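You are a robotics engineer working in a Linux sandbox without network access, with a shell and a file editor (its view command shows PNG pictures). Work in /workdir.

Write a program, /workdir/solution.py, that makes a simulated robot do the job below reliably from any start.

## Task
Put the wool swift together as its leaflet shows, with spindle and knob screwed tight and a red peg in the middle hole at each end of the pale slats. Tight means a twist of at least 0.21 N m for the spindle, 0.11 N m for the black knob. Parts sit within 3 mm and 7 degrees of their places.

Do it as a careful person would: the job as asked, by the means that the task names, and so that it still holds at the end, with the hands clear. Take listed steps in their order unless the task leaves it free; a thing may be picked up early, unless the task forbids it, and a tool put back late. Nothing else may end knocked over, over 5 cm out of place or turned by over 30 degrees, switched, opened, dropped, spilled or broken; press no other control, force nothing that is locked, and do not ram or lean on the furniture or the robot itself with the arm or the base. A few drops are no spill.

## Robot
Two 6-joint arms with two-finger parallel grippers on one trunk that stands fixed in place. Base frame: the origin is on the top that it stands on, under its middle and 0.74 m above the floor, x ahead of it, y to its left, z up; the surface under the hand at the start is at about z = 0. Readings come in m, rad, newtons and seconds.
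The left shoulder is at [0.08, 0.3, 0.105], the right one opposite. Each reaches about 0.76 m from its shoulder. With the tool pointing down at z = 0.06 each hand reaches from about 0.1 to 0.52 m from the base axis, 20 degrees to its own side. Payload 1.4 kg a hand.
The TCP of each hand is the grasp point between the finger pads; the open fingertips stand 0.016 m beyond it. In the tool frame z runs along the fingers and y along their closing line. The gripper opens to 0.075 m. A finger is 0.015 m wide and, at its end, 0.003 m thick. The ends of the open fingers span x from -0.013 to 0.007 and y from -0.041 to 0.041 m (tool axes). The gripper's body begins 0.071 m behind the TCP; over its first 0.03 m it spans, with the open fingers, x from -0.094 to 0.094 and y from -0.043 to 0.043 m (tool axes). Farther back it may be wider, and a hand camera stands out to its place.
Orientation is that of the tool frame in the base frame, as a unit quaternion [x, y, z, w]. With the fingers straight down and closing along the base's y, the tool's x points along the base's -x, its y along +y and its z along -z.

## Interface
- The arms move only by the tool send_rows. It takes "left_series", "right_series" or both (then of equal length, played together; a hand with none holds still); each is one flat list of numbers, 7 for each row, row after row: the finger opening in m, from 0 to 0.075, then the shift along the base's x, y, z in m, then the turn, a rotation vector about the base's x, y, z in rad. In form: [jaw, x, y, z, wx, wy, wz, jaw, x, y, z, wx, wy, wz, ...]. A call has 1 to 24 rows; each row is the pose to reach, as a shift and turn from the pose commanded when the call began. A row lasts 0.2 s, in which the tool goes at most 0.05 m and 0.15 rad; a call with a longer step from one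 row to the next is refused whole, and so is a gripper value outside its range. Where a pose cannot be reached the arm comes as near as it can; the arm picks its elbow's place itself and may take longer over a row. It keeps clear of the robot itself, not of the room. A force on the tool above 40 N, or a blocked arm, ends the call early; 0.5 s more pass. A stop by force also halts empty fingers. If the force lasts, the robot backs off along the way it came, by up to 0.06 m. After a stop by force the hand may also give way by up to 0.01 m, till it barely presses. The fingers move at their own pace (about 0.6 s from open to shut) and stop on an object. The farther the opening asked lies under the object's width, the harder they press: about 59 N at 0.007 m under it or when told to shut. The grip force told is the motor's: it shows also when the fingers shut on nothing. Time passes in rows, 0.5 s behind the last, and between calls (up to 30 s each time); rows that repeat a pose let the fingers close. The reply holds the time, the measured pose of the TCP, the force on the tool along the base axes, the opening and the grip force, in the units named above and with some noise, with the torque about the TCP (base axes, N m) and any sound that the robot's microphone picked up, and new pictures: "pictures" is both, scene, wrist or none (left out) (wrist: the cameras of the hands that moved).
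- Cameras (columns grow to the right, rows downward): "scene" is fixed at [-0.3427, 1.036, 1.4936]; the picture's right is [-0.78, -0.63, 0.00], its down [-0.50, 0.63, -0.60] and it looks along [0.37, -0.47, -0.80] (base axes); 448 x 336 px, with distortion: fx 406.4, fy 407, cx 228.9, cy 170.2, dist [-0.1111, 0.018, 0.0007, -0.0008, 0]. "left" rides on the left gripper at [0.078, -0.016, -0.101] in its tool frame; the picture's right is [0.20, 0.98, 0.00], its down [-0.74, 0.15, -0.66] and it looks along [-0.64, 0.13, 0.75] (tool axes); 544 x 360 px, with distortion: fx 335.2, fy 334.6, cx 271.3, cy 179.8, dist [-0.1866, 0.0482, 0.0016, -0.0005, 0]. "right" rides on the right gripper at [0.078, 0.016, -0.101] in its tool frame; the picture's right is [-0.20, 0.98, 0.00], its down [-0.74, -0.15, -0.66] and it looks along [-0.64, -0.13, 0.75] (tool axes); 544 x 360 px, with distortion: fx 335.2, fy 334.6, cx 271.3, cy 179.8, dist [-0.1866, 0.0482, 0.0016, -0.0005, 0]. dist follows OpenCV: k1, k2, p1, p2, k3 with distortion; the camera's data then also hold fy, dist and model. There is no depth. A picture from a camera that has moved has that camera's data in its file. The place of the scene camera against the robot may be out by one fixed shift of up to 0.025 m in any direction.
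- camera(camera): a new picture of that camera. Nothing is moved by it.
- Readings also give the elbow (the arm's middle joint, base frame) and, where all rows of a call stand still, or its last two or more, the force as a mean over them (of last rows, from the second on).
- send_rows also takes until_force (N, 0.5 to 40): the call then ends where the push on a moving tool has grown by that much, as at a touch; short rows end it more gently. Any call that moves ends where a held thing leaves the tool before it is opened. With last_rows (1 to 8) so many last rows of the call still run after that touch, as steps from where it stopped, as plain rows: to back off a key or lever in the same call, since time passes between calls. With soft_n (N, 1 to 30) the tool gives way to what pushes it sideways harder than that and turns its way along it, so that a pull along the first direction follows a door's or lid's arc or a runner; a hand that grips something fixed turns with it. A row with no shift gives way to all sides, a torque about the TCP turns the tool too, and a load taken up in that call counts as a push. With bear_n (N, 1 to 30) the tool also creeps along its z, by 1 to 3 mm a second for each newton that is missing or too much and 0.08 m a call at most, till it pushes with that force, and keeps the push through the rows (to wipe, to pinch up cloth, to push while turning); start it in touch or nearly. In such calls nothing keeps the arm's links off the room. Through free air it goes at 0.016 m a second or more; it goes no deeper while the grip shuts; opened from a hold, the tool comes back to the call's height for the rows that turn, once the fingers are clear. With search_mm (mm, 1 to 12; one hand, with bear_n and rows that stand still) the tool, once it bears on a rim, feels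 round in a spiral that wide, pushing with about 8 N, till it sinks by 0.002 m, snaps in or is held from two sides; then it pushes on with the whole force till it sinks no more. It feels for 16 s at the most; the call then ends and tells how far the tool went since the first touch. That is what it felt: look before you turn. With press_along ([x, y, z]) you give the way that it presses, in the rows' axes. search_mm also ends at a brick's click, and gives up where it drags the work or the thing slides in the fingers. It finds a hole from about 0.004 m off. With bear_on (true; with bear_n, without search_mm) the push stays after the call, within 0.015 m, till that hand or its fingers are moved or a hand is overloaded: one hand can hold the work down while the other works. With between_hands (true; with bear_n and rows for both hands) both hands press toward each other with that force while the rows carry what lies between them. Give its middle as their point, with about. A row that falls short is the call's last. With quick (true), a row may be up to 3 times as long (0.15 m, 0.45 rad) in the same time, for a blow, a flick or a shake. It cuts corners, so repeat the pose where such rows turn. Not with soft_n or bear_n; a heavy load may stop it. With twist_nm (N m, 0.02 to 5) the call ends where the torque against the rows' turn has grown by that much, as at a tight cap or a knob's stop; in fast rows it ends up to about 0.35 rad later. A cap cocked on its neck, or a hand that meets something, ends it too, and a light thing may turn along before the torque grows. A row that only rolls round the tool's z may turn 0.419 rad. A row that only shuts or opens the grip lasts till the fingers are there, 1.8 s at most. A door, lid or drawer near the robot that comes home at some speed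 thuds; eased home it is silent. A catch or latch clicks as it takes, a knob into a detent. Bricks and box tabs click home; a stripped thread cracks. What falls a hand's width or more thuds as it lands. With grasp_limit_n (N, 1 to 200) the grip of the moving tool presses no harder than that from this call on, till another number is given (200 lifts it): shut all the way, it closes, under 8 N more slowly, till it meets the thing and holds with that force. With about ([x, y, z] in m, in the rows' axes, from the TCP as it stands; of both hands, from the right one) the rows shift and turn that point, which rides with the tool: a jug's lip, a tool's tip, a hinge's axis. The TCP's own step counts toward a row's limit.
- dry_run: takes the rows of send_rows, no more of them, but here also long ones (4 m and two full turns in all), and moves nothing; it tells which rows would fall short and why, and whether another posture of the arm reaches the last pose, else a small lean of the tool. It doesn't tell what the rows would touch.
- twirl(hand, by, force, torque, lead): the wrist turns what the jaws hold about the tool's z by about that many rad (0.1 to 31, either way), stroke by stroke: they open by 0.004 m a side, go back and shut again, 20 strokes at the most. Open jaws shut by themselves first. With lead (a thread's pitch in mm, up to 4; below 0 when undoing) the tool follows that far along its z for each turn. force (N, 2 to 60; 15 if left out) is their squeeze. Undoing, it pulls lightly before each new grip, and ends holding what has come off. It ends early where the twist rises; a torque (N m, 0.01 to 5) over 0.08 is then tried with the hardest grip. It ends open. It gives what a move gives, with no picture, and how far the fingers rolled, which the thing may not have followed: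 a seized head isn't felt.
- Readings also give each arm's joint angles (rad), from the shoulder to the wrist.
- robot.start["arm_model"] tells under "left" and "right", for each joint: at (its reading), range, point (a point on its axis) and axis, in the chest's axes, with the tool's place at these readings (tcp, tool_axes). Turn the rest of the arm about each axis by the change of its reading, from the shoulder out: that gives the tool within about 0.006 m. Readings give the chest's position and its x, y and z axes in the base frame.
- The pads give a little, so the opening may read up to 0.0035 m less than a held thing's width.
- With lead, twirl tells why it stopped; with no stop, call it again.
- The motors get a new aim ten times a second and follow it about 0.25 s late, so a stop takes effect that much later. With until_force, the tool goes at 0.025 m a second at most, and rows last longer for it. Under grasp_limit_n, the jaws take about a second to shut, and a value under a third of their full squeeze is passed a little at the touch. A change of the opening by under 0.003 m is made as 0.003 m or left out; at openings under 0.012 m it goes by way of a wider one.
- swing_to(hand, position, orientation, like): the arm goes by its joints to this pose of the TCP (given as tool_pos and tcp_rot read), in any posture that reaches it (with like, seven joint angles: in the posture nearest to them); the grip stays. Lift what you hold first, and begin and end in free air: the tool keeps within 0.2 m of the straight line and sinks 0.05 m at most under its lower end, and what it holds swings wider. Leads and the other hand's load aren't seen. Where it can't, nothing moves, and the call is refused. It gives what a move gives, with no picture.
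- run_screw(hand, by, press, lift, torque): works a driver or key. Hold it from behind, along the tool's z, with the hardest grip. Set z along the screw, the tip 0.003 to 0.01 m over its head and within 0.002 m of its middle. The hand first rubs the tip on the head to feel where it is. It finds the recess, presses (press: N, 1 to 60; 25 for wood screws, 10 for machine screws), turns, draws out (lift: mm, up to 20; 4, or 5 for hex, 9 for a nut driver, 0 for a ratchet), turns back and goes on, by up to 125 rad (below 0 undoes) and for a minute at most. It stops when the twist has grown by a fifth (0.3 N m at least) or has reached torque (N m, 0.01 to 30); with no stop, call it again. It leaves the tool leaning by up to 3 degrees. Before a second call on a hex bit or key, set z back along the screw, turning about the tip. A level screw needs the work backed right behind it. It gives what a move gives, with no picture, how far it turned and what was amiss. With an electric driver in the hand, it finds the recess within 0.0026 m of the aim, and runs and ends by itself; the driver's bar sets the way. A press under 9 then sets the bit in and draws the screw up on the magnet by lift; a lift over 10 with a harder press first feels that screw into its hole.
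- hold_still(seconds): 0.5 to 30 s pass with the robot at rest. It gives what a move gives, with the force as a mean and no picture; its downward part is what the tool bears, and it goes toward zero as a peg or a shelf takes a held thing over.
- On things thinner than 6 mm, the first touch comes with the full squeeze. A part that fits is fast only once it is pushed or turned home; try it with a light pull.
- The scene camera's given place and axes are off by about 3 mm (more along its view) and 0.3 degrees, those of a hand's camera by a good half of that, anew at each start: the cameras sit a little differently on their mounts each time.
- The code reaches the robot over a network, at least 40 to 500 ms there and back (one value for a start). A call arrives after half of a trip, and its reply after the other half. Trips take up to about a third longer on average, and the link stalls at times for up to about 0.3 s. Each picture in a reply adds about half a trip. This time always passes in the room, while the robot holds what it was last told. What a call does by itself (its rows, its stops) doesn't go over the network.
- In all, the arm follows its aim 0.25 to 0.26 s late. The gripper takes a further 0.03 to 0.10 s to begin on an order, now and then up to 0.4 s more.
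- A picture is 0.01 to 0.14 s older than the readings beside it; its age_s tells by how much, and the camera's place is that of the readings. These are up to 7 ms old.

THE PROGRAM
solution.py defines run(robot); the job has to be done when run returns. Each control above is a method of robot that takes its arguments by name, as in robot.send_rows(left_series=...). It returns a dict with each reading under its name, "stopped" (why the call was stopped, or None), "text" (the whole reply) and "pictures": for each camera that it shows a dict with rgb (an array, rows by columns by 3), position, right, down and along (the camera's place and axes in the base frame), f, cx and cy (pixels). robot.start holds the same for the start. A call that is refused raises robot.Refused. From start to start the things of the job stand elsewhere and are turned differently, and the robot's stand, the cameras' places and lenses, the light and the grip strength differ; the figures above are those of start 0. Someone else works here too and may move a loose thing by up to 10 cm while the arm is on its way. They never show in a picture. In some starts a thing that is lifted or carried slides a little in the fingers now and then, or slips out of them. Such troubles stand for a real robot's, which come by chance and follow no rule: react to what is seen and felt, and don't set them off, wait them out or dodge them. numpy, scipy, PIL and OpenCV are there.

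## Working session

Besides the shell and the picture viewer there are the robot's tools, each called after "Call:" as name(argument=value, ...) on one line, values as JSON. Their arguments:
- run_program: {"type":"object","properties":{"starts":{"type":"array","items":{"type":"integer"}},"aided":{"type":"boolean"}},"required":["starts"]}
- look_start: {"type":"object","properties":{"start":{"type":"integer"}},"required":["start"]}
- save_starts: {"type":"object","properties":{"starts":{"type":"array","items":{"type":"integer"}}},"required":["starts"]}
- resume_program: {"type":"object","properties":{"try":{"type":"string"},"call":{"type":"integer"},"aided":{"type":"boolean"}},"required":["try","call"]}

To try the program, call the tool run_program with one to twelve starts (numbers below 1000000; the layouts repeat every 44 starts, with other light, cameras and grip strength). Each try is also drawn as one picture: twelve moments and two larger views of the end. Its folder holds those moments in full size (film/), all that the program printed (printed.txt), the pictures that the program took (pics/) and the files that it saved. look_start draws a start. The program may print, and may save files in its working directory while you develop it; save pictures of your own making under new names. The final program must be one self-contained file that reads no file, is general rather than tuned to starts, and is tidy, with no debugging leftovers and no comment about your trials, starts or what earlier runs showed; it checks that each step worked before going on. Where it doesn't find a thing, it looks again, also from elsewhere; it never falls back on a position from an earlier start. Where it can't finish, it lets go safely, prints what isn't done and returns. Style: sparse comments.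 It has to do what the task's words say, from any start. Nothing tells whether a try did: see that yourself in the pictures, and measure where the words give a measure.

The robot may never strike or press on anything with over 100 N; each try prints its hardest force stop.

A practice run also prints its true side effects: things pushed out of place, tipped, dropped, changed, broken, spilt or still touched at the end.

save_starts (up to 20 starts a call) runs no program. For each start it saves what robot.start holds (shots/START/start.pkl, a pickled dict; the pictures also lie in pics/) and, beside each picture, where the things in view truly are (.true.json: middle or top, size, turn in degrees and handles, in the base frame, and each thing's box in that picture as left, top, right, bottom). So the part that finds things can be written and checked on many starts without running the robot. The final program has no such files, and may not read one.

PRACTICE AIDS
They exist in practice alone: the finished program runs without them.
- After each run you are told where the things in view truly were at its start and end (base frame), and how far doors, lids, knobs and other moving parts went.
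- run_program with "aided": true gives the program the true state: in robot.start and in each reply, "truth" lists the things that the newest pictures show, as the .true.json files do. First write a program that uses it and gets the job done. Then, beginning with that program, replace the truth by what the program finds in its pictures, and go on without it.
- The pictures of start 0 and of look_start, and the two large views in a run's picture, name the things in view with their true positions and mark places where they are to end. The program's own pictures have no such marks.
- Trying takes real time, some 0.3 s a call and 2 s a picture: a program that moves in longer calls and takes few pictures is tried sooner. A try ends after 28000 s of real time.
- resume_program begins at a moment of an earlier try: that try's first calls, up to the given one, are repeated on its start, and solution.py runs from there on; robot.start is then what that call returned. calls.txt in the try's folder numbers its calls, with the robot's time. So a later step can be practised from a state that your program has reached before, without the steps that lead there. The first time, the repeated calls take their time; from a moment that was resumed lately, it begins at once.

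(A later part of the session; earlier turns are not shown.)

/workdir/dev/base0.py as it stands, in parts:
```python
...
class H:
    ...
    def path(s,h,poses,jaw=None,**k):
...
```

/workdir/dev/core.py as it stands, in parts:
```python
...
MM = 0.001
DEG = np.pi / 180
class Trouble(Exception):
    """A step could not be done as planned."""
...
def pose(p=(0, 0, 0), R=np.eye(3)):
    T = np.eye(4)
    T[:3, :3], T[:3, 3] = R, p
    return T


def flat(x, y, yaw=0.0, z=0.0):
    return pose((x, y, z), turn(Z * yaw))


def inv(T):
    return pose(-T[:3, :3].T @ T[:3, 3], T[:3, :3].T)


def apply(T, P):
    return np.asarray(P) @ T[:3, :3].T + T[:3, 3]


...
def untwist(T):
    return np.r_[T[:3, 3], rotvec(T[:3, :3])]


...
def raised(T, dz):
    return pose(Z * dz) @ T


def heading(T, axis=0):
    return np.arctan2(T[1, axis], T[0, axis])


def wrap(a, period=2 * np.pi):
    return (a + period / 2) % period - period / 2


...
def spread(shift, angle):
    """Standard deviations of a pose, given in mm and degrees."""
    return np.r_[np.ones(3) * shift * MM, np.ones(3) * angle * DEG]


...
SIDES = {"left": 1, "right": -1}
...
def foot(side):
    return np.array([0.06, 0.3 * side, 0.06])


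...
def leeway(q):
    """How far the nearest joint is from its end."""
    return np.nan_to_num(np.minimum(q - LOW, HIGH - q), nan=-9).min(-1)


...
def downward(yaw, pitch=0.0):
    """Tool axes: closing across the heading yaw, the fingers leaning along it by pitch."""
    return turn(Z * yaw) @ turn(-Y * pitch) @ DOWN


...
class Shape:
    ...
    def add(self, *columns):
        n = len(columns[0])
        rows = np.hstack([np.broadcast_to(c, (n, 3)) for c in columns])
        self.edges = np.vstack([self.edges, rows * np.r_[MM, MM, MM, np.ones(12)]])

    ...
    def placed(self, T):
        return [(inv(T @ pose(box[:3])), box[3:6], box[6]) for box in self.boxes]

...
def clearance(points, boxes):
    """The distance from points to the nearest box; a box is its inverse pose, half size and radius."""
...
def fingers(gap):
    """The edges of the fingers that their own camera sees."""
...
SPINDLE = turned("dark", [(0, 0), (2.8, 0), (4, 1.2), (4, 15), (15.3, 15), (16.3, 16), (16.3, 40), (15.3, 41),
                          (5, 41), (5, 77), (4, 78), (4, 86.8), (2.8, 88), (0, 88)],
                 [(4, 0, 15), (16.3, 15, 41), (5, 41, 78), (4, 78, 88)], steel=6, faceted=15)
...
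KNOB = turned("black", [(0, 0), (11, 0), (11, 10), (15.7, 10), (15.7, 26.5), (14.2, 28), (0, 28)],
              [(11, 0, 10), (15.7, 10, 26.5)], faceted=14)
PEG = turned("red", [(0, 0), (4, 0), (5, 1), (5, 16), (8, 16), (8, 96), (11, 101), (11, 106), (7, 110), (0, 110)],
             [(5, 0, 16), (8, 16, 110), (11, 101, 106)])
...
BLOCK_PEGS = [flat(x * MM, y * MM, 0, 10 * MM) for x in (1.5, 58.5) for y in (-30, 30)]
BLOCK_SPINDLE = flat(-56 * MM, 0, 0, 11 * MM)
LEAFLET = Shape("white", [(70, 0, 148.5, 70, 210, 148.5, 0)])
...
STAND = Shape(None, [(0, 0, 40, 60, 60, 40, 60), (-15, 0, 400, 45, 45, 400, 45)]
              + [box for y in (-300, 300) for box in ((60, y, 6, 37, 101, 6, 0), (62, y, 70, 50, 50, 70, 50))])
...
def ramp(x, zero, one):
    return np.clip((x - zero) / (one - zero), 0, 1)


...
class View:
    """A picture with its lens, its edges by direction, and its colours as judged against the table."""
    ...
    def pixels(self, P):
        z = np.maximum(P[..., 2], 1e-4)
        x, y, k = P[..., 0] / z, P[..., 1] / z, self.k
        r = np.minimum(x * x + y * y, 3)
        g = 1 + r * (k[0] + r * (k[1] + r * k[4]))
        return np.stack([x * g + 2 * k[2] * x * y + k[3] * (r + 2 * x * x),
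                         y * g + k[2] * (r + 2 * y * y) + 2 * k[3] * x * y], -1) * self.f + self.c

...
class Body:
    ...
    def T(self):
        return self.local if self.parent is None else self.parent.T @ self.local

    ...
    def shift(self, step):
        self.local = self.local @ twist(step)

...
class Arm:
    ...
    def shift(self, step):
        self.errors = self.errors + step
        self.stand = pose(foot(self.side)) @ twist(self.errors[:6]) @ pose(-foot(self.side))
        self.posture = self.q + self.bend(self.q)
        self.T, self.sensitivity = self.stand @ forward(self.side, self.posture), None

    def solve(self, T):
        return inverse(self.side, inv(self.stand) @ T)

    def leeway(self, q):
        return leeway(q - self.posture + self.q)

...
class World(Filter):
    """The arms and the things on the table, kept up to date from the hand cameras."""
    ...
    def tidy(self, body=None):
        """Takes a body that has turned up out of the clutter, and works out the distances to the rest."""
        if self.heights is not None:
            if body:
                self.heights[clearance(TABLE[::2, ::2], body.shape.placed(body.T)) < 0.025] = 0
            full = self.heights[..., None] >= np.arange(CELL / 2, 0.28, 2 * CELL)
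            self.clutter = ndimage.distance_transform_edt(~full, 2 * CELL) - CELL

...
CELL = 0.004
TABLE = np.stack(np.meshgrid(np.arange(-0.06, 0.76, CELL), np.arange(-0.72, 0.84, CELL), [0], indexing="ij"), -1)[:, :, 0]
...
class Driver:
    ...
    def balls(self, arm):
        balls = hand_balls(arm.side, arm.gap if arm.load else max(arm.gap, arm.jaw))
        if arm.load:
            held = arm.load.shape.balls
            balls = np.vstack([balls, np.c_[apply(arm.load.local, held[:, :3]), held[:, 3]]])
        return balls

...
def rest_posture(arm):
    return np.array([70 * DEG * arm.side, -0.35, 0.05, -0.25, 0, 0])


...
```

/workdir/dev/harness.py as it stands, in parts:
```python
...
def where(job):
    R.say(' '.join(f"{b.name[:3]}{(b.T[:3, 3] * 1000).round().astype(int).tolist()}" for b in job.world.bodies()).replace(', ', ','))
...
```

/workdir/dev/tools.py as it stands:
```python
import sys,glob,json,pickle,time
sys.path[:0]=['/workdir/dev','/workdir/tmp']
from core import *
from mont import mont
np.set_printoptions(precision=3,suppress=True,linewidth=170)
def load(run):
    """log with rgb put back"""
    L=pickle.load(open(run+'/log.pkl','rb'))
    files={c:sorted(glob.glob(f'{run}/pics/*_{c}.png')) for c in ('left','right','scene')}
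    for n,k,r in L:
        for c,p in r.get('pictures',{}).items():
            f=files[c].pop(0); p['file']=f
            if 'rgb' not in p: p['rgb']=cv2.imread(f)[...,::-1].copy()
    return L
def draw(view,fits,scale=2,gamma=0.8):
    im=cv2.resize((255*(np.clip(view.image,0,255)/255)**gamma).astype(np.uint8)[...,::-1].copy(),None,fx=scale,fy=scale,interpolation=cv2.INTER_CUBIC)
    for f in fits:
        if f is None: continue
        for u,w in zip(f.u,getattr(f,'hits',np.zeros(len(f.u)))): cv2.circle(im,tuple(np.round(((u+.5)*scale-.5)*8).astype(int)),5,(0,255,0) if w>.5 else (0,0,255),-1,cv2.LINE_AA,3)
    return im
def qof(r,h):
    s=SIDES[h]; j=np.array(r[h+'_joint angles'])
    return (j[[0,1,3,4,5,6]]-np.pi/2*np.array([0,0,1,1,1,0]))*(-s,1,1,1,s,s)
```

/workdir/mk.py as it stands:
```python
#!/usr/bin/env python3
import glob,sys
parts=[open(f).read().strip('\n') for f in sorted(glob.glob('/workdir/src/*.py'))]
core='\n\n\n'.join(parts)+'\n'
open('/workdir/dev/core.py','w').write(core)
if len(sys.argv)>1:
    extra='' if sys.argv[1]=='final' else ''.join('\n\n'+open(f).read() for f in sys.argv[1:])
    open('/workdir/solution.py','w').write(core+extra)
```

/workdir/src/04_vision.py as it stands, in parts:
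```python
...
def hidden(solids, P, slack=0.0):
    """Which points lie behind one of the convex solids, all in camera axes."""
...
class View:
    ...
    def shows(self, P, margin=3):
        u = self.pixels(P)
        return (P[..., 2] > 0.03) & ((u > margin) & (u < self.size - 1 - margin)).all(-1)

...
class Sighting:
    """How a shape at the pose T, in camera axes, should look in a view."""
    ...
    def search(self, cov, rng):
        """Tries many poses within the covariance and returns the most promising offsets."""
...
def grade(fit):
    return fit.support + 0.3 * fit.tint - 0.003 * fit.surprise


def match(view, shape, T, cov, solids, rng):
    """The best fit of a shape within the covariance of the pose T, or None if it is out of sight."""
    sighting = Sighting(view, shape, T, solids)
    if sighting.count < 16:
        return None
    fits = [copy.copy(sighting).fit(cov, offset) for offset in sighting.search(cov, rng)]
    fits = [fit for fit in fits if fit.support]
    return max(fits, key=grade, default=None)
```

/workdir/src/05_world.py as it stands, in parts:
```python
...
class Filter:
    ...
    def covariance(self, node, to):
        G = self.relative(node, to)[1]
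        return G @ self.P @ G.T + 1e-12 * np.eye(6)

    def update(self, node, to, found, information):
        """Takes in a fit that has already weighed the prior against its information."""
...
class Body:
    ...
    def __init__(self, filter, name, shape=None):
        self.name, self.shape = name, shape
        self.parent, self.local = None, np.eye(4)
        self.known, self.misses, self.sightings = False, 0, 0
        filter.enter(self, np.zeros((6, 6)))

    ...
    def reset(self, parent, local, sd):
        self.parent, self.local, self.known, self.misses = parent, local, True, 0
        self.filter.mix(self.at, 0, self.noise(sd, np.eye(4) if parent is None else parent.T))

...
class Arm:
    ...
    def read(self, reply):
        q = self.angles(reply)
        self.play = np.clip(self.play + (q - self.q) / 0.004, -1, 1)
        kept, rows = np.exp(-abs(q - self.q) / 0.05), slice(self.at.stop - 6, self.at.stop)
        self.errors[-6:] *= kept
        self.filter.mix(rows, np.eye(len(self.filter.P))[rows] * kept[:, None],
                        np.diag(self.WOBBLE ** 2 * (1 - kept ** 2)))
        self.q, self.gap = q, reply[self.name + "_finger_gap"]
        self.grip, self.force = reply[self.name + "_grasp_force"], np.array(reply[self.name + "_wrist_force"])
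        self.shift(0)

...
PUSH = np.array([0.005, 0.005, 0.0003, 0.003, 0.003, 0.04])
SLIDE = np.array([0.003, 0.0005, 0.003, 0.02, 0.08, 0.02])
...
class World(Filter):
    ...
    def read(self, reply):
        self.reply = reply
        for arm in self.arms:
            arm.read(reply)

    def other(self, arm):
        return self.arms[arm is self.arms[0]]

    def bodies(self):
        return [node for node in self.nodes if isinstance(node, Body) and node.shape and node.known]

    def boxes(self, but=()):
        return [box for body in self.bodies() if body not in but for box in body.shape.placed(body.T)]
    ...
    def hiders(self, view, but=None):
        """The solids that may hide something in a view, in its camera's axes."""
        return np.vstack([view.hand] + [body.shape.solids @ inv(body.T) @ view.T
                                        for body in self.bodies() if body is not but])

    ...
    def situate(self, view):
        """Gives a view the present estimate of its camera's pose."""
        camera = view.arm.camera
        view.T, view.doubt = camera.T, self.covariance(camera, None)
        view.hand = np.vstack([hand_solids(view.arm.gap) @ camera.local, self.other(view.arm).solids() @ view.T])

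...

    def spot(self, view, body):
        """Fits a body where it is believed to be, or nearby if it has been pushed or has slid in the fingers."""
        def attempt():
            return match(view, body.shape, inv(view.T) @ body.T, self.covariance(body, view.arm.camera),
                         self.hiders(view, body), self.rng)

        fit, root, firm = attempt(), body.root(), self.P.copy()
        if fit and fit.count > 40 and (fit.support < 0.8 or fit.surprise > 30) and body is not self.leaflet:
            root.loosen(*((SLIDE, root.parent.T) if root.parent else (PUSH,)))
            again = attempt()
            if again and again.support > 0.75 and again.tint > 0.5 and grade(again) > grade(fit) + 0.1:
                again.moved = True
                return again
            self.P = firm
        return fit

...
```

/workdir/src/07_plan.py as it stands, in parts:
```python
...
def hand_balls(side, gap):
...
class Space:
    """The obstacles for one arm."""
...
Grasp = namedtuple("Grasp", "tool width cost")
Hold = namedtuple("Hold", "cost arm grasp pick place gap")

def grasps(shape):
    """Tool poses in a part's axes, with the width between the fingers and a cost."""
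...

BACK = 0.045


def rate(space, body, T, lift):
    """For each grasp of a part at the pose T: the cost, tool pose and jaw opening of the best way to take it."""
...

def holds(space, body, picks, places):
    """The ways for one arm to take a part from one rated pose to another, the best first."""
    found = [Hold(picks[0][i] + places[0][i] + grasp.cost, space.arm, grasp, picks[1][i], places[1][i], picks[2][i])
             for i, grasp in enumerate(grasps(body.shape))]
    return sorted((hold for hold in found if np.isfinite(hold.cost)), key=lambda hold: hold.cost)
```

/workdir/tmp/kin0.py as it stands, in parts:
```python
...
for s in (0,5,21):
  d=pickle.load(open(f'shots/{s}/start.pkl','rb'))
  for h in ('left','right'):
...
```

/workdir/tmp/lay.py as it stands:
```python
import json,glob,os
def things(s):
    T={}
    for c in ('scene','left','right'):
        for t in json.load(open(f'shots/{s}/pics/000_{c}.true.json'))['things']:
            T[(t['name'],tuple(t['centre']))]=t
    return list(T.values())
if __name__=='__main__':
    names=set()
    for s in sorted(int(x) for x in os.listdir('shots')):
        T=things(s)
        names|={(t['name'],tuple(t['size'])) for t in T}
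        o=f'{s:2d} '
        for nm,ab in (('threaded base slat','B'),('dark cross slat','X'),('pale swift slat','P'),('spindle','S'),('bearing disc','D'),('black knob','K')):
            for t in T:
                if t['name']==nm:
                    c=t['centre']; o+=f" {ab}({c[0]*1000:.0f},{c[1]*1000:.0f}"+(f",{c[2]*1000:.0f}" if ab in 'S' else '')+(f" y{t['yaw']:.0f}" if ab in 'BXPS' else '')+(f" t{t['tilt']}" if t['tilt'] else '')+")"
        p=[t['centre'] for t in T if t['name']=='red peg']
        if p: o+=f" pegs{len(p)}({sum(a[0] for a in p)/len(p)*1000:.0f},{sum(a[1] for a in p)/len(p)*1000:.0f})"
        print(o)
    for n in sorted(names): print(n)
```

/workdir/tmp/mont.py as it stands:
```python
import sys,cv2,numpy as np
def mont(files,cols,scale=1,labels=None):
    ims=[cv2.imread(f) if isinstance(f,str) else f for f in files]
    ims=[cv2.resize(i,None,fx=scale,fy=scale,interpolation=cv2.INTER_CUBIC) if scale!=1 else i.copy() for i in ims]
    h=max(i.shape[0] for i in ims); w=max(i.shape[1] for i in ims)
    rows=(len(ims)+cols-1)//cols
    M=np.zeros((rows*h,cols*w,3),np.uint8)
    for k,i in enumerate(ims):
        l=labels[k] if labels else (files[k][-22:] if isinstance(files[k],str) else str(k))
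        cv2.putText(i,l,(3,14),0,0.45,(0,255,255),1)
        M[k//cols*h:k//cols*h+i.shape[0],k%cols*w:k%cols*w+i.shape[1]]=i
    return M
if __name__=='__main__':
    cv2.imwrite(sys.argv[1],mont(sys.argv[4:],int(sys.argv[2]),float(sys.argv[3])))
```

```bash
cd /workdir && ./dbg 022 | cut -c1-200; tail -5 runs/022_start3/calls.txt; python3 -c "
import json
for t in json.load(open('shots/0/pics/000_scene.true.json'))['things']: print(t)
" | cut -c1-250 | tail -12
```

```text
/workdir/runs/022_start3
175 367 v1 r Mcro:118,0.98,1.0,1 spi:113,0.60,1.0,1
175 367 [246.94 4.95 0.15 -0.21 0.08 -63.13] [ 0. 0.05 3.02 -0.06 -0.09 -0. ]
175 367 disc right 0.681 0.06 [ -4.67 0. 17.85 0. 157.08 0. ]
181 382 settle [-0.93 -1.34 1.61]
182 383 settle [0.87 1.07 0.13]
183 385 grip 0.0378 55.4 0.04
188 396 v5 r Mbas:140,1.00,0.8,1 Mcro:46,0.86,0.6,1 !spi:87,0.51,1.0,1
188 396 CHECKPOINT dis_over 188
190 404 watch left 2.5721 [ 0.09 -0.89 -0.44] 0.2991
192 406 v6 l Mbas:148,0.94,0.7,1
192 406 seen left [-0.45 0.18 55.83] [0.91 0.38 0.49]
193 406 v7 r Mcro:47,0.90,0.7,1 !spi:85,0.47,1.0,1 Mdis:44,0.89,0.7,0
193 406 seen right [-1.4 -0.12 55.39] [1.37 4.85 0.44]
193 406 align 0 2.06 [-0.78 0.89 -0.28] 25 [ 0. -0. -4.55 -1.81 -0. -0. ]
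194 410 align 1 0.82 [ 0.06 0.03 -0.15] 14 [ 0. 1.08 -0. 0. -0. 0.26]
195 412 entry [ 0.06 0.05 45.89] [-0.9 -1.1 0.6]
196 413 sink [ 1. 0.15 42.18] [2.7 2.6 2.6]
197 415 sink [-0.39 0.33 34.27] [0.8 0.7 1. ]
198 418 sink [ 0. 0.47 23. ] [0.9 0.3 1. ]
199 420 sink [-0.08 0.74 12.31] [0.5 0.3 0.9]
200 422 sink [-0.57 0.12 1.06] [0.4 0.2 1.2]
201 422 v8 l Mbas:124,0.89,0.6,1 peg:50,0.66,0.7,0
201 422 seen left [ 0.75 -0.18 1.64] [1. 0.33 0.63]
202 422 v9 r spi:83,0.63,0.9,2 Mcro:51,0.84,1.0,1
202 422 seen right [0.2 2.15 1.35] [0.59 1.76 0.37]
205 427 v10 r Mbas:255,0.98,0.8,1 Mcro:89,0.78,1.0,1 spi:79,0.63,0.9,3
205 427 placed [-0.37 0.23 0.32 -0.33 0.02 0.05]
205 427 CHECKPOINT dis205 205
205 427 lower pale slat left 0.544 0.054 [ 28.52 0. 19.59 0. 157.08 0. ]
209 440 v11 l !low:231,0.13,0.5,3
209 440 run:1575 | main:1606 | do:1602 | bring:1588 | pick:1402 <run_path>.Trouble: the lower pale slat is not where it was
209 440 real 120 cpu 6
205 427.7 s camera
206 434.5 s send_rows
207 435.6 s send_rows
208 440.0 s send_rows
209 440.5 s camera
{'name': 'red peg', 'centre': [0.423, -0.024, 0.065], 'size': [0.022, 0.022, 0.11], 'yaw': 93.0, 'tilt': 0, 'foot_top_z': [0.01, 0.12], 'box': [244, 119, 249, 130]}
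{'name': 'red peg', 'centre': [0.48, -0.021, 0.065], 'size': [0.022, 0.022, 0.11], 'yaw': 93.0, 'tilt': 0, 'foot_top_z': [0.01, 0.12], 'box': [234, 114, 238, 130]}
{'name': 'red peg', 'centre': [0.426, -0.084, 0.065], 'size': [0.022, 0.022, 0.11], 'yaw': 93.0, 'tilt': 0, 'foot_top_z': [0.01, 0.12], 'box': [251, 112, 256, 128]}
{'name': 'red peg', 'centre': [0.483, -0.081, 0.065], 'size': [0.022, 0.022, 0.11], 'yaw': 93.0, 'tilt': 0, 'foot_top_z': [0.01, 0.12], 'box': [241, 107, 246, 123]}
{'name': 'bearing disc', 'centre': [0.407, -0.242, 0.005], 'size': [0.04, 0.04, 0.009], 'yaw': -151.0, 'tilt': 0, 'foot_top_z': [0.0, 0.009], 'box': [270, 110, 278, 117]}
{'name': 'spindle', 'centre': [0.294, -0.077, 0.016], 'size': [0.032, 0.032, 0.088], 'yaw': 180.0, 'tilt': 90, 'foot_top_z': [-0.003, 0.034], 'box': [268, 136, 280, 148]}
{'name': 'black knob', 'centre': [0.073, -0.111, 0.014], 'size': [0.032, 0.032, 0.028], 'yaw': 82.0, 'tilt': 0, 'foot_top_z': [0.0, 0.028], 'box': [313, 156, 321, 164]}
{'name': 'orange cotton reel', 'centre': [0.378, -0.32, 0.023], 'size': [0.032, 0.032, 0.045], 'yaw': 90.0, 'tilt': 0, 'foot_top_z': [0.0, 0.045], 'box': [284, 100, 291, 111]}
{'name': 'green cotton reel', 'centre': [0.368, -0.395, 0.023], 'size': [0.032, 0.032, 0.045], 'yaw': 90.0, 'tilt': 0, 'foot_top_z': [0.0, 0.045], 'box': [293, 93, 301, 104]}
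{'name': 'yellow cotton reel', 'centre': [0.288, -0.325, 0.023], 'size': [0.032, 0.032, 0.045], 'yaw': 90.0, 'tilt': 0, 'foot_top_z': [0.0, 0.045], 'box': [300, 107, 306, 118]}
{'name': 'turned column', 'centre': [0.463, -0.42, 0.04], 'size': [0.026, 0.026, 0.08], 'yaw': 90.0, 'tilt': 0, 'foot_top_z': [0.0, 0.08], 'box': [282, 84, 287, 93]}
{'name': 'red cotton reel', 'centre': [0.278, -0.4, 0.023], 'size': [0.032, 0.032, 0.045], 'yaw': 90.0, 'tilt': 0, 'foot_top_z': [0.0, 0.045], 'box': [309, 100, 316, 111]}
```

```bash
cd /workdir && python3 - <<'E'
import cv2,pickle,sys,glob,numpy as np
sys.path.insert(0,'tmp'); sys.path.insert(0,'dev')
from mont import mont
from tools import *
F=pickle.load(open('runs/022_start3/fits.pkl','rb'))
L=load('runs/022_start3')
pics=[p for n,k,r in L[1:] for p in r.get('pictures',{}).values()]
ims=[]
for n in (1,5,6,7,10):
    f=F[n-1]; v=View(pics[n-1]); T=[x[2] for x in f[6] if x[0]=='spindle']
    if not T: continue
    u=v.pixels(apply(T[0],(0,0,0.05))).astype(int)
    im=cv2.imread(f'runs/022_start3/v{n:03d}.jpg'); im=cv2.copyMakeBorder(im,200,200,200,200,0)
    ims.append(cv2.resize(im[2*u[1]+200-130:2*u[1]+200+130,2*u[0]+200-100:2*u[0]+200+100],None,fx=1.3,fy=1.3))
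cv2.imwrite('tmp/a.png',mont(ims,5))
E
```

```text
(no output)
```

View /workdir/tmp/a.png

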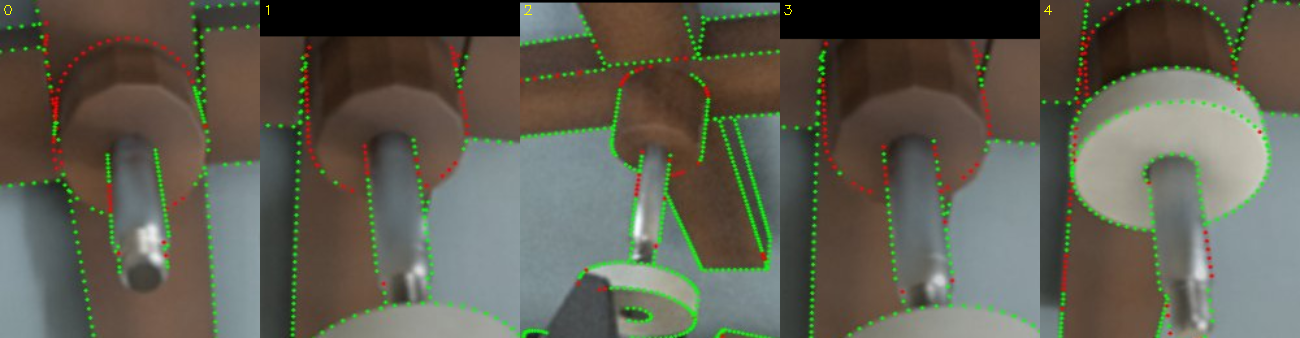

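```bash
cd /workdir && ./vw 020 2 1 3 10
```

```text
(no output)
```

View /workdir/tmp/a.png

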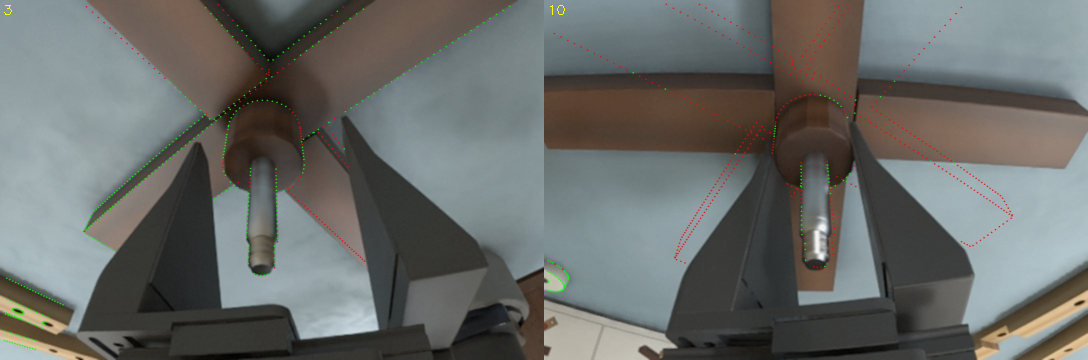

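```bash
cd /workdir && python3 - <<'E'
import re
p='src/05_world.py'; s=open(p).read()
s=s.replace('''        self.known, self.misses, self.sightings = False, 0, 0
''','''        self.known, self.missed, self.seat = False, False, None
''')
s=s.replace('''        self.parent, self.local, self.known, self.misses = parent, local, True, 0
''','''        self.parent, self.local, self.known, self.missed = parent, local, True, False
''')
s=s.replace('''        self.grip, self.force = reply[self.name + "_grasp_force"], np.array(reply[self.name + "_wrist_force"])
''','''        self.force, self.torque = reply[self.name + "_wrist_force"], reply[self.name + "_wrist_torque"]
''')
s=s.replace('''        return [node for node in self.nodes if isinstance(node, Body) and node.shape and node.known]
''','''        return [node for node in self.nodes
                if isinstance(node, Body) and node.shape and node.known and node.root().known]
''')
a=s.index('    def spot(self, view, body):')
s=s[:a]+'''    def jostle(self):
        """Allows for the swift having been pushed, and for its parts having shifted in their play."""
        self.base.loosen(PUSH / 3)
        for body in self.bodies():
            if body.seat:
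                local = body.seat.local
                spin = heading(body.local) - heading(local) if body is self.lower else 0
                body.reset(body.parent, local @ flat(0, 0, spin), body.seat.play)

    def fit(self, view, body, offset=None):
        """Fits a body within its doubt; an edge in front of its own colour need not show."""
        fit = match(view, body.shape, inv(view.T) @ body.T, self.covariance(body, view.arm.camera),
                    self.hiders(view, body), self.rng, offset)
        alike = [other.shape.solids @ inv(other.T) @ view.T for other in self.bodies()
                 if other is not body and other.shape.colour == body.shape.colour]
        if fit and alike:
            backed = hidden(np.vstack(alike), 1.3 * apply(fit.T, fit.E[:, :3]))
            fit.support = np.average(fit.hits, weights=(1 + fit.rim) * np.maximum(fit.hits, 1 - 0.7 * backed))
        return fit

    def spot(self, view, body):
        """Fits a body where it is believed to be, or nearby if it has been pushed or has slid in the fingers."""
        def loosen(share):
            self.P, link = firm.copy(), body
            while link is not root:
                link.loosen(link.seat.play * share if link.seat else spread(0.5, 1) * share)
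                link = link.parent
            root.loosen(*((SLIDE * share, root.parent.T) if root.parent else (PUSH * share,)))

        fit, root, firm = self.fit(view, body), body.root(), self.P
        if fit and fit.count > 40 and (fit.support < 0.8 or fit.surprise > 30) and body is not self.leaflet:
            loosen(1)
            again = self.fit(view, body)
            if again and again.support > 0.75 and again.tint > 0.5 and grade(again) > grade(fit) + 0.1:
                loosen(min(np.sqrt(again.surprise), 1))
                again = self.fit(view, body, untwist(inv(body.T) @ view.T @ again.T))
                if again:
                    again.moved = True
                    return again
            self.P = firm
        return fit

    def observe(self, view):
        """Fits all known things that the view should show, the plainest first; returns the good fits."""
        camera, waiting, seen = view.arm.camera, [], {}
        view.fits = {}
        self.situate(view)
        for body in self.bodies():
            T = inv(view.T) @ body.T
            if view.shows(apply(T, body.shape.balls[:, :3]), -20).any():
                waiting.append((Sighting(view, body.shape, T, view.hand).count, body))
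        view.missed = []
        for _, body in sorted(waiting, key=lambda entry: -entry[0]):
            fit = view.fits[body] = self.spot(view, body)
            if fit and fit.support > 0.55 and (fit.tint > 0.4 or fit.support > 0.8) and fit.surprise < 50:
                self.update(body, camera, fit.T, fit.information)
                view.T, seen[body], body.missed = camera.T, fit, False
            elif fit and fit.count > 40 and fit.share > 0.2 and fit.support < 0.5:
                view.missed.append(body)
                body.missed = True
        self.situate(view)
        return seen
'''
open(p,'w').write(s)
p='src/04_vision.py'; s=open(p).read()
s=s.replace('def match(view, shape, T, cov, solids, rng):','def match(view, shape, T, cov, solids, rng, start=None):')
s=s.replace('''    fits = [copy.copy(sighting).fit(cov, offset) for offset in sighting.search(cov, rng)]
''','''    offsets = sighting.search(cov, rng) if start is None else [start]
    fits = [copy.copy(sighting).fit(cov, offset) for offset in offsets]
''')
open(p,'w').write(s)
E
python3 - <<'E'
import json,glob
for s in (3,27,22):
    seen=set()
    for c in ('scene','left','right'):
        for t in json.load(open(f'/workdir/shots/{s}/pics/000_{c}.true.json'))['things']:
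            if t['name'] in ('peg block','wool swift leaflet','red peg','spindle','red tape gun','turned column') and tuple(t['centre']) not in seen: seen.add(tuple(t['centre'])); print(s,t['name'],t['centre'],t['size'],t['yaw'],t['tilt'])
import os,collections
C=collections.Counter()
for s in os.listdir('/workdir/shots'):
    N=set()
    for c in ('scene','left','right'):
        for t in json.load(open(f'/workdir/shots/{s}/pics/000_{c}.true.json'))['things']: N.add(t['name'])
    C.update(N)
print(C)
E
```

```text
3 red peg [0.411, -0.261, 0.065] [0.022, 0.022, 0.11] 90.0 0
3 red peg [0.468, -0.262, 0.065] [0.022, 0.022, 0.11] 88.0 0
3 red peg [0.409, -0.321, 0.065] [0.022, 0.022, 0.11] 88.0 0
3 red peg [0.466, -0.322, 0.065] [0.022, 0.022, 0.11] 88.0 0
3 spindle [0.297, -0.28, 0.016] [0.032, 0.032, 0.088] -179.0 90
3 peg block [0.409, -0.291, 0.013] [0.104, 0.16, 0.026] -92.0 0
3 wool swift leaflet [0.643, -0.016, 0.133] [0.42, 0.193, 0.265] -88.0 0
3 turned column [0.463, -0.62, 0.04] [0.026, 0.026, 0.08] 90.0 0
27 red peg [0.479, -0.465, 0.065] [0.022, 0.022, 0.11] 82.0 0
27 red peg [0.535, -0.474, 0.065] [0.022, 0.022, 0.11] 82.0 0
27 red peg [0.47, -0.525, 0.065] [0.022, 0.022, 0.11] 82.0 0
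27 red peg [0.527, -0.533, 0.065] [0.022, 0.022, 0.11] 82.0 0
27 spindle [0.256, -0.483, 0.016] [0.032, 0.032, 0.088] -89.0 90
22 red peg [0.488, -0.269, 0.065] [0.022, 0.022, 0.11] 81.0 0
22 red peg [0.544, -0.278, 0.065] [0.022, 0.022, 0.11] 81.0 0
22 red peg [0.478, -0.328, 0.065] [0.022, 0.022, 0.11] 81.0 0
22 red peg [0.534, -0.337, 0.065] [0.022, 0.022, 0.11] 81.0 0
22 spindle [0.288, -0.356, 0.025] [0.032, 0.032, 0.088] -167.0 91
Counter({'pale swift slat': 44, 'bearing disc': 44, 'dark cross slat': 44, 'red peg': 44, 'threaded base slat': 44, 'spindle': 43, 'black knob': 43, 'orange cotton reel': 41, 'green cotton reel': 37, 'yellow cotton reel': 32, 'turned column': 30, 'peg block': 21, 'wool swift leaflet': 11, 'red cotton reel': 9, 'purple cotton reel': 1, 'red tape gun': 1, 'blue cotton reel': 1})
```

```bash
cd /workdir && python3 - <<'E'
p='src/07_plan.py'; s=open(p).read()
a=s.index('def holds(space, body, picks, places):')
s=s[:a]+'''def ratings(world, body, T, lift=LIFT, gone=(), ghost=()):
    """Both arms' ratings of a part's grasps at T, with some bodies gone and some boxes added."""
    return [rate(Space(world, arm, [body, *gone], ghost), body, T, lift) for arm in world.arms]


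def holds(world, body, picks, places):
    """The ways for either arm to take a part from one rated pose to another, the best first."""
    found = [Hold(pick[0][i] + place[0][i] + grasp.cost, arm, grasp, pick[1][i], place[1][i], pick[2][i], place[2][i])
             for arm, pick, place in zip(world.arms, picks, places) for i, grasp in enumerate(grasps(body.shape))]
    return sorted((hold for hold in found if np.isfinite(hold.cost)), key=lambda hold: hold.cost)


def cheapest(found):
    return found[0].cost if found else np.inf


def stroke(space, grip):
    """The widest clockwise sweep of headings, up to half a turn, in which a hand can grip a point from above."""
    arm = space.arm
    yaws = np.arctan2(*(grip - foot(arm.side))[1::-1]) + np.linspace(1.85, -1.85, 38)
    tools = np.array([pose(grip, downward(yaw)) for yaw in yaws])
    q = arm.solve(tools)
    ok = (arm.leeway(q) > 0.09) & (arm.leeway(arm.solve(raised(tools, 0.006))) > 0.06)
    if ok.any():
        ok[ok] = space.room(q[ok], hand_balls(arm.side, 0.056), False) > 0.003
    runs = [yaws[part] for part, in ndimage.find_objects(ndimage.label(ok)[0])]
    run = max(runs, key=len, default=yaws[:1])
    spare = max(len(run) - 32, 0) // 2
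    return run[spare], run[spare:spare + 32][-1]
'''
s=s.replace('Hold = namedtuple("Hold", "cost arm grasp pick place gap")','Hold = namedtuple("Hold", "cost arm grasp pick place gap parting")')
s=s.replace('BACK = 0.045\n','BACK, LIFT, HOVER = 0.045, 0.03, 0.015\n')
open(p,'w').write(s)
E
cat > src/07z_site.py <<'E'
# ---------------------------------------------------------------- where the swift is built

# A part's place on its anchor; the height above it where the two meet; how closely to aim there,
# in mm and degrees of heading; and its play once it is in.
Seat = namedtuple("Seat", "anchor local depth aim play")
# The height above its seat where a screwed part first rests, where to grip it, and the torque to read.
Thread = namedtuple("Thread", "length grip torque")
THREADS = {SPINDLE: Thread(0.005, 0.041, 0.48), KNOB: Thread(0.009, 0.027, 0.3)}
RELAY = 5


def leaflet_order(world):
    """The parts that go onto the base slat, each with its seat."""
    def seat(anchor, x, z, yaw, depth, aim, play):
        return Seat(anchor, flat(x * MM, 0, yaw * DEG, z * MM), depth * MM, aim,
                    np.r_[0.35 * MM, 0.35 * MM, 0.25 * MM, np.array(play) * DEG])

    holes = [seat(slat, x, 2, 0, 16, (0.6, 8), (1, 1, 0)) for slat in (world.lower, world.upper) for x in (122, -122)]
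    return {world.cross: seat(world.base, 0, 0, 90, 9, (0.4, 0.6), (0.1, 0.1, 0.9)),
            world.spindle: seat(world.base, 0, 3, 0, 15, (0.6, 8), (0.3, 0.3, 0)),
            world.discs[0]: seat(world.spindle, 0, 41, 0, 47, (0.7, 8), (0.3, 0.3, 0)),
            world.lower: seat(world.spindle, 0, 50, 45, 38, (0.7, 2), (0.7, 0.7, 4)),
            world.upper: seat(world.lower, 0, 0, 90, 29, (0.7, 1), (0.4, 0.4, 0.9)),
            world.discs[1]: seat(world.spindle, 0, 68, 0, 20, (0.7, 8), (0.7, 0.7, 0)),
            world.knob: seat(world.spindle, 0, 78, 0, 10, (0.6, 8), (0.3, 0.3, 0)),
            **dict(zip(world.pegs, holes))}


def laid_out(world, site):
    """The poses of all parts of a swift whose base slat lies at the site."""
    poses = {world.base: site}
    for body, seat in leaflet_order(world).items():
        poses[body] = poses[seat.anchor] @ seat.local
    return poses


def distance_map(space, boxes, z):
    """A function from places to how far the nearest obstacle is at some height."""
    distances = space.distance(TABLE[::2, ::2] + Z * z, boxes)
    return lambda P: ndimage.map_coordinates(distances, np.moveaxis((P - TABLE[0, 0])[..., :2] / (2 * CELL), -1, 0),
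                                             order=1, mode="nearest")


def spokes(sites, yaw, length):
    """Points along a slat, for many sites given as x, y and heading."""
    along = np.c_[np.cos(sites[:, 2] + yaw), np.sin(sites[:, 2] + yaw), np.zeros(len(sites))]
    return (sites * (1, 1, 0))[:, None] + np.linspace(-1, 1, 17)[:, None] * (length / 2 - 0.01) * along[:, None]


def in_the_way(world, sites):
    """For each small part on the table, whether it lies too near a swift at each of the sites."""
    dark = np.hstack([spokes(sites, yaw, 0.28) for yaw in (0, np.pi / 2)])
    both = np.hstack([dark] + [spokes(sites, yaw * np.pi / 4, 0.34) for yaw in (1, 3)])
    small = {world.spindle: dark, world.discs[0]: dark, world.discs[1]: both, world.knob: both}
    return {body: clearance(points * (1, 1, 0) + Z * 0.008, body.shape.placed(body.T)).min(1) < 0.042
            for body, points in small.items() if body.known and body.parent is None}


def rough_costs(world, sites):
    """A first rating of many sites, by the room round them and their distance from the arms."""
    crowded = in_the_way(world, sites)
    costs = RELAY * sum(crowded.values(), np.zeros(len(sites)))
    for gone, z, yaws, length in (([], 0.009, [0], 0.28), ([world.cross], 0.009, [2], 0.28),
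                                  ([world.cross, world.lower, world.upper], 0.062, [1, 3], 0.34)):
        space = Space(world, world.arms[0], [world.base, *crowded, *gone])
        distance = distance_map(space, space.boxes, z)
        room = np.min([distance(spokes(sites, yaw * np.pi / 4, length)).min(1) for yaw in yaws], 0) - 0.02
        costs += np.where(room < 0.006, np.inf, 4 * ramp(room, 0.035, 0.006) ** 2)
    near, far = np.sort([norm(sites[:, :2] - foot(side)[:2], axis=1) for side in SIDES.values()], 0)
    return costs + 40 * np.maximum(abs(near - 0.265) - 0.04, 0) + 10 * np.maximum(far - 0.38, 0)


def appraise(world, site, limit):
    """What it costs to build the swift at a site, step by step; it gives up beyond the limit."""
    poses, order, gone, ghost, total = laid_out(world, site), leaflet_order(world), [], [], 0
    for body, T in poses.items():
        if body in order or norm(T - body.T) > 0.001:
            places = ratings(world, body, T, HOVER + (order[body].depth if body in order else LIFT), gone, ghost)
            cost = 2 * RELAY + min(rating[0].min() for rating in places)
            if body is world.pegs[0]:
                peg_picks = [ratings(world, peg, peg.T, LIFT, gone, ghost) for peg in world.pegs if peg.known]
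            if body.shape is PEG:
                cost = min([cost] + [cheapest(holds(world, body, picks, places)) for picks in peg_picks])
            elif body.known:
                cost = min(cost, cheapest(holds(world, body, ratings(world, body, body.T, LIFT, gone, ghost), places)))
            total += min(cost, 50)
        ghost, gone = ghost + body.shape.placed(T), gone + [body] * (body.shape is not PEG)
        if body.shape in THREADS:
            thread = THREADS[body.shape]
            sweeps = [stroke(Space(world, arm, gone, ghost), T[:3, 3] + Z * (thread.grip + thread.length))
                      for arm in world.arms]
            total += 12 / (max(first - last for first, last in sweeps) + 0.2) - 3.6
        if total > limit:
            break
    return total


def choose_site(world):
    """The best place for the base slat; the discs are put in the order that suits it."""
    grid = itertools.product(np.arange(0.16, 0.42, 0.0125), np.arange(-0.4, 0.5, 0.0125), np.arange(24) * np.pi / 24)
    sites = np.vstack([(*world.base.T[:2, 3], heading(world.base.T)), list(grid)])
    costs = []
    for _ in world.discs:
        costs.append(rough_costs(world, sites))
        world.discs.reverse()
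    discs, swapped, costs = world.discs, np.argmin(costs, 0), np.min(costs, 0)
    best, left = (np.inf, world.base.T, discs), costs.copy()
    for _ in range(24):
        i = np.argmin(left)
        if left[i] + 8 >= best[0]:
            break
        world.discs = discs[::-1] if swapped[i] else discs
        cost = costs[i] + appraise(world, flat(*sites[i]), best[0] - costs[i])
        world.trace.append((sites[i], costs[i], cost))
        best = min(best, (cost, flat(*sites[i]), world.discs), key=lambda entry: entry[0])
        apart = norm(sites[:, :2] - sites[i, :2], axis=1) / 0.05 + abs(wrap(sites[:, 2] - sites[i, 2], np.pi)) / 0.6
        left += 6 * ramp(apart, 1.5, 0.5)
    world.discs = best[2]
    return best[1]


def stopover(world, body, places, ghost):
    """A free place on the table from which a part can go on to its rated goal, and the way to take it there."""
    space = Space(world, world.arms[0], [body], ghost)
    distance = distance_map(space, space.boxes, 0.03)
    low = distance_map(space, space.boxes, 0.008)
    picks, options = ratings(world, body, body.T), []
    for rest in body.shape.rests:
        upright = len(body.shape.flanks) and abs(rest[2, 2]) > 0.9
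        spots = np.array(list(itertools.product(np.arange(0.1, 0.5, 0.02), np.arange(-0.56, 0.6, 0.02),
                                                np.arange(1 if upright else 12) * np.pi / 6)))
        poses = np.array([flat(*spot) for spot in spots]) @ rest
        balls = body.shape.balls[::max(len(body.shape.balls) // 10, 1)]
        P = balls[:, :3] @ poses[:, :3, :3].transpose(0, 2, 1) + poses[:, None, :3, 3]
        room = (np.minimum(distance(P), low(P)) - balls[:, 3]).min(1)
        costs = np.where(room < 0.012, np.inf, 3 * ramp(room, 0.045, 0.012)) + world.rng.uniform(0, 1, len(spots))
        for rating in (picks, places):
            costs += np.min([(min(cost.min(), 9) + 25 * np.maximum(
                abs(norm(spots[:, :2] - foot(arm.side)[:2], axis=1) - 0.31) - 0.09, 0))
                for arm, (cost, _, _) in zip(world.arms, rating)], 0)
        for i in np.argsort(costs)[:15 if upright else 60]:
            if np.isfinite(costs[i]):
                there = ratings(world, body, poses[i], LIFT, ghost=ghost)
                onward = min(cheapest(holds(world, body, there, places)), 30 + 10 * (1 - rest[2, 2]))
                options += [(hold.cost + onward + costs[i] / 2, hold) for hold in holds(world, body, picks, there)[:1]]
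    if not options:
        raise Trouble("the %s cannot be taken from where it lies" % body.name)
    return min(options, key=lambda option: option[0])
E
cat > tmp/tw.py <<'E'
import sys; sys.path.insert(0,'/workdir/dev')
from tools import *
import os; os.chdir('/workdir')
from lay import things
def truth_world(s):
    w=World(pickle.load(open(f'shots/{s}/start.pkl','rb'))); T=things(s); w.trace=[]
    for a in w.arms: a.q=rest_posture(a); a.shift(0)
    by=lambda n:[t for t in T if t['name']==n]
    F=lambda t,z=0:flat(*t['centre'][:2],t['yaw']*DEG,z); sd=spread(1,1)
    for t in by('threaded base slat'): w.base.reset(None,F(t),sd)
    for t in by('dark cross slat'): w.cross.reset(None,F(t),sd)
    for t in by('pale swift slat'): (w.upper if t['tilt']>90 else w.lower).reset(None,F(t),sd)
    for t,b in zip(by('bearing disc'),w.discs): b.reset(None,F(t),sd)
    for t in by('black knob'): w.knob.reset(None,F(t),sd)
    P=by('red peg'); c=np.mean([t['centre'] for t in P],0); yaw=(P[0]['yaw']-90)*DEG
    w.block.reset(None,flat(c[0],c[1],yaw)@flat(-0.03,0),sd)
    for p,h in zip(w.pegs,BLOCK_PEGS): p.reset(w.block,h,sd)
    for t in by('spindle'):
        if t['tilt']>45: w.spindle.reset(None,F(t)@flat(-0.016,0)@SPINDLE.rests[0],sd)
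        else: w.spindle.reset(w.block,BLOCK_SPINDLE,sd)
    L=by('wool swift leaflet')
    x,y=(L[0]['centre'][:2] if L else (0.64,c[1]+0.28))
    w.leaflet.reset(None,flat(x-0.097,y)@LEAFLET.rests[0],sd)
    w.heights=np.zeros(TABLE[::2,::2].shape[:2])
    for t in T:
        if 'reel' in t['name'] or 'column' in t['name']: w.heights[norm(TABLE[::2,::2,:2]-t['centre'][:2],axis=2)<0.022]=t['size'][2]+0.01
    w.tidy(); return w
def sketch(w,site,size=330):
    im=np.full((size*82//156,size,3),255,np.uint8); k=size/1.56
    px=lambda P:np.round(np.c_[(0.84-P[:,1])*k,(0.76-P[:,0])*k]*8).astype(np.int32)
    def poly(shape,T,col,fill=True):
        for b in shape.boxes:
            if b[6]>0 and abs(T[2,2])>0.9: cv2.circle(im,tuple(px(apply(T,b[None,:3]))[0]),int(b[3]*k*8),col,-1,cv2.LINE_AA,3); continue
            h=cv2.convexHull(px(apply(T,b[:3]+b[3:6]*np.array(list(itertools.product((-1,1),repeat=3))))))
            cv2.fillConvexPoly(im,h,col,cv2.LINE_AA,3) if fill else cv2.polylines(im,[h],True,col,1,cv2.LINE_AA,3)
    C={'dark':(30,60,110),'pale':(120,200,230),'white':(200,200,200),'black':(0,0,0),'red':(0,0,255)}
    poly(STAND,np.eye(4),(150,150,150))
    for p in TABLE[::2,::2][w.heights>0]: cv2.circle(im,tuple(px(p[None])[0]),8,(0,200,0),-1,8,3)
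    for b in [w.block]+[b for b in w.bodies() if b is not w.block]: poly(b.shape,b.T,C[b.shape.colour],b is not w.base)
    if site is not None:
        for b,T in laid_out(w,site).items():
            if not len(b.shape.flanks): poly(b.shape,T,(255,0,0) if b.shape.colour=='dark' else (255,0,255),False)
    return im
def report(w,site):
    poses,order,gone,ghost,o=laid_out(w,site),leaflet_order(w),[],[],[]
    for b,T in poses.items():
        pl=ratings(w,b,T,HOVER+(order[b].depth if b in order else LIFT),gone,ghost)
        H=sorted([h for c in (w.pegs if b.shape is PEG else [b]) if c.known for h in holds(w,b,ratings(w,c,c.T,LIFT,gone,ghost),pl)],key=lambda h:h.cost)
        o.append(b.name[:2]+(f'{H[0].arm.name[0]}{H[0].cost:.1f}' if H else '?' if not b.known else '--' if np.isfinite(min(r[0].min() for r in pl)) else 'XX'))
        ghost,gone=ghost+b.shape.placed(T),gone+[b]*(b.shape is not PEG)
    return ' '.join(o)
if __name__=='__main__':
    ims=[]; S=[int(a) for a in sys.argv[1:]] or [s for s in range(44) if s!=23]
    for s in S:
        w=truth_world(s); t=time.time(); site=choose_site(w); t=time.time()-t
        way=[b.name[:3] for b,v in in_the_way(w,np.array([(*site[:2,3],heading(site))])).items() if v[0]]
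        print(s,f'{t:.0f}s n{len(w.trace)} ({site[0,3]*1000:.0f},{site[1,3]*1000:.0f},{heading(site)/DEG:.0f}) {min(c for _,_,c in w.trace):.0f}',report(w,site),way,flush=True)
        ims.append(sketch(w,site))
    cv2.imwrite('tmp/a.png',mont(ims,4,labels=[str(s) for s in S]))
E
./mk.py && python3 tmp/tw.py 0 1 2 3 4 5 6 7 8 9 10 11
```

```text
0 46s n24 (223,100,112) 19 bal0.2 crl0.3 spl2.8 dir0.6 lol0.9 upl0.4 di? knr0.8 per0.1 per0.1 per0.1 pel0.9 []
1 8s n1 (223,100,23) 8 bal0.5 crl0.2 spr1.0 dil0.2 lol0.4 upl0.3 dil2.7 knr0.8 pel0.9 per0.1 per0.1 per0.1 []
2 11s n2 (248,-75,45) 9 bar0.2 crl0.2 spr2.9 dir0.2 lol0.5 upl0.9 dir2.5 knr0.4 per0.1 per0.2 per0.1 per0.1 []
3 42s n13 (235,-50,0) 10 bal0.5 crl0.2 spr2.7 dir0.2 lol1.3 upl0.5 dir2.8 knr0.4 per0.2 per0.3 per0.1 per0.1 []
4 69s n24 (260,75,135) 21 bal0.2 crl0.4 spr2.7 dil1.0 lol0.4 upl1.0 di? knl0.7 per0.1 per0.7 per0.1 per1.2 []
5 69s n24 (273,213,165) 22 bal0.3 crl0.4 spl1.0 dil1.7 lol0.4 upl1.5 di? knl0.8 per0.3 pel0.1 pel0.2 pel1.0 []
6 36s n13 (235,50,0) 11 bal0.3 crl0.2 spr3.7 dir0.2 lol1.0 upl0.2 dir2.9 knr0.8 per0.9 per0.1 per0.1 per0.1 []
7 72s n24 (223,75,90) 11 bal0.2 crl0.2 spr2.0 dir0.5 lol0.2 upl1.8 dil2.6 knr1.4 per0.4 per0.1 per0.1 per1.1 []
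8 77s n24 (260,113,52) 21 bal0.4 crl0.2 sp-- dil0.2 lol0.3 upl0.5 dil2.6 knl3.5 pel1.2 per0.1 per0.1 pel1.0 []
Still running in the background as job /tmp/bash_jobs.1000/2a8594097046 (pid 4242).
```

```bash
cd /workdir && kill -- -$(cat /tmp/bash_jobs.1000/2a8594097046/pid); python3 - <<'E' 2>&1 | head -40 | cut -c1-150
import sys; sys.path.insert(0,'tmp')
from tw import *
import cProfile,pstats
w=truth_world(3)
cProfile.run('appraise(w,flat(0.235,-0.05,0),99); choose_site(w)','tmp/prof')
pstats.Stats('tmp/prof').sort_stats('cumtime').print_stats(22)
E
```

```text
Fri Dec 25 07:00:31 2026    tmp/prof

         5964485 function calls (5959709 primitive calls) in 51.704 seconds

   Ordered by: cumulative time
   List reduced from 192 to 22 due to restriction <22>

   ncalls  tottime  percall  cumtime  percall filename:lineno(function)
        1    0.000    0.000   51.716   51.716 {built-in method builtins.exec}
        1    0.000    0.000   51.716   51.716 <string>:1(<module>)
       14    0.011    0.001   48.744    3.482 /workdir/dev/core.py:1285(appraise)
      276    0.030    0.000   47.820    0.173 /workdir/dev/core.py:1182(ratings)
      552    0.291    0.001   47.322    0.086 /workdir/dev/core.py:1154(rate)
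        1    0.015    0.015   46.948   46.948 /workdir/dev/core.py:1310(choose_site)
     2034    0.642    0.000   45.616    0.022 /workdir/dev/core.py:1047(room)
     2040    0.895    0.000   41.706    0.020 /workdir/dev/core.py:1037(distance)
     4082   26.275    0.006   38.515    0.009 /workdir/dev/core.py:254(clearance)
    57165   11.248    0.000   11.263    0.000 /workdir/dev/core.py:55(apply)
        2    0.007    0.003    2.932    1.466 /workdir/dev/core.py:1271(rough_costs)
        2    0.267    0.134    2.513    1.256 /workdir/dev/core.py:1262(in_the_way)
     2048    1.977    0.001    1.977    0.001 {built-in method scipy.ndimage._nd_image.geometric_transform}
     2642    0.676    0.000    1.588    0.001 /workdir/dev/core.py:118(frames)
    13395    1.322    0.000    1.322    0.000 {method 'reduce' of 'numpy.ufunc' objects}
   182289    0.594    0.000    1.161    0.000 /workdir/dev/core.py:51(inv)
   270685    0.345    0.000    0.939    0.000 /workdir/dev/core.py:41(pose)
      992    0.030    0.000    0.922    0.001 /workdir/dev/core.py:1121(grasps)
   103338    0.918    0.000    0.918    0.000 {built-in method builtins.abs}
    25374    0.124    0.000    0.873    0.000 /workdir/dev/core.py:1123(at)
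```

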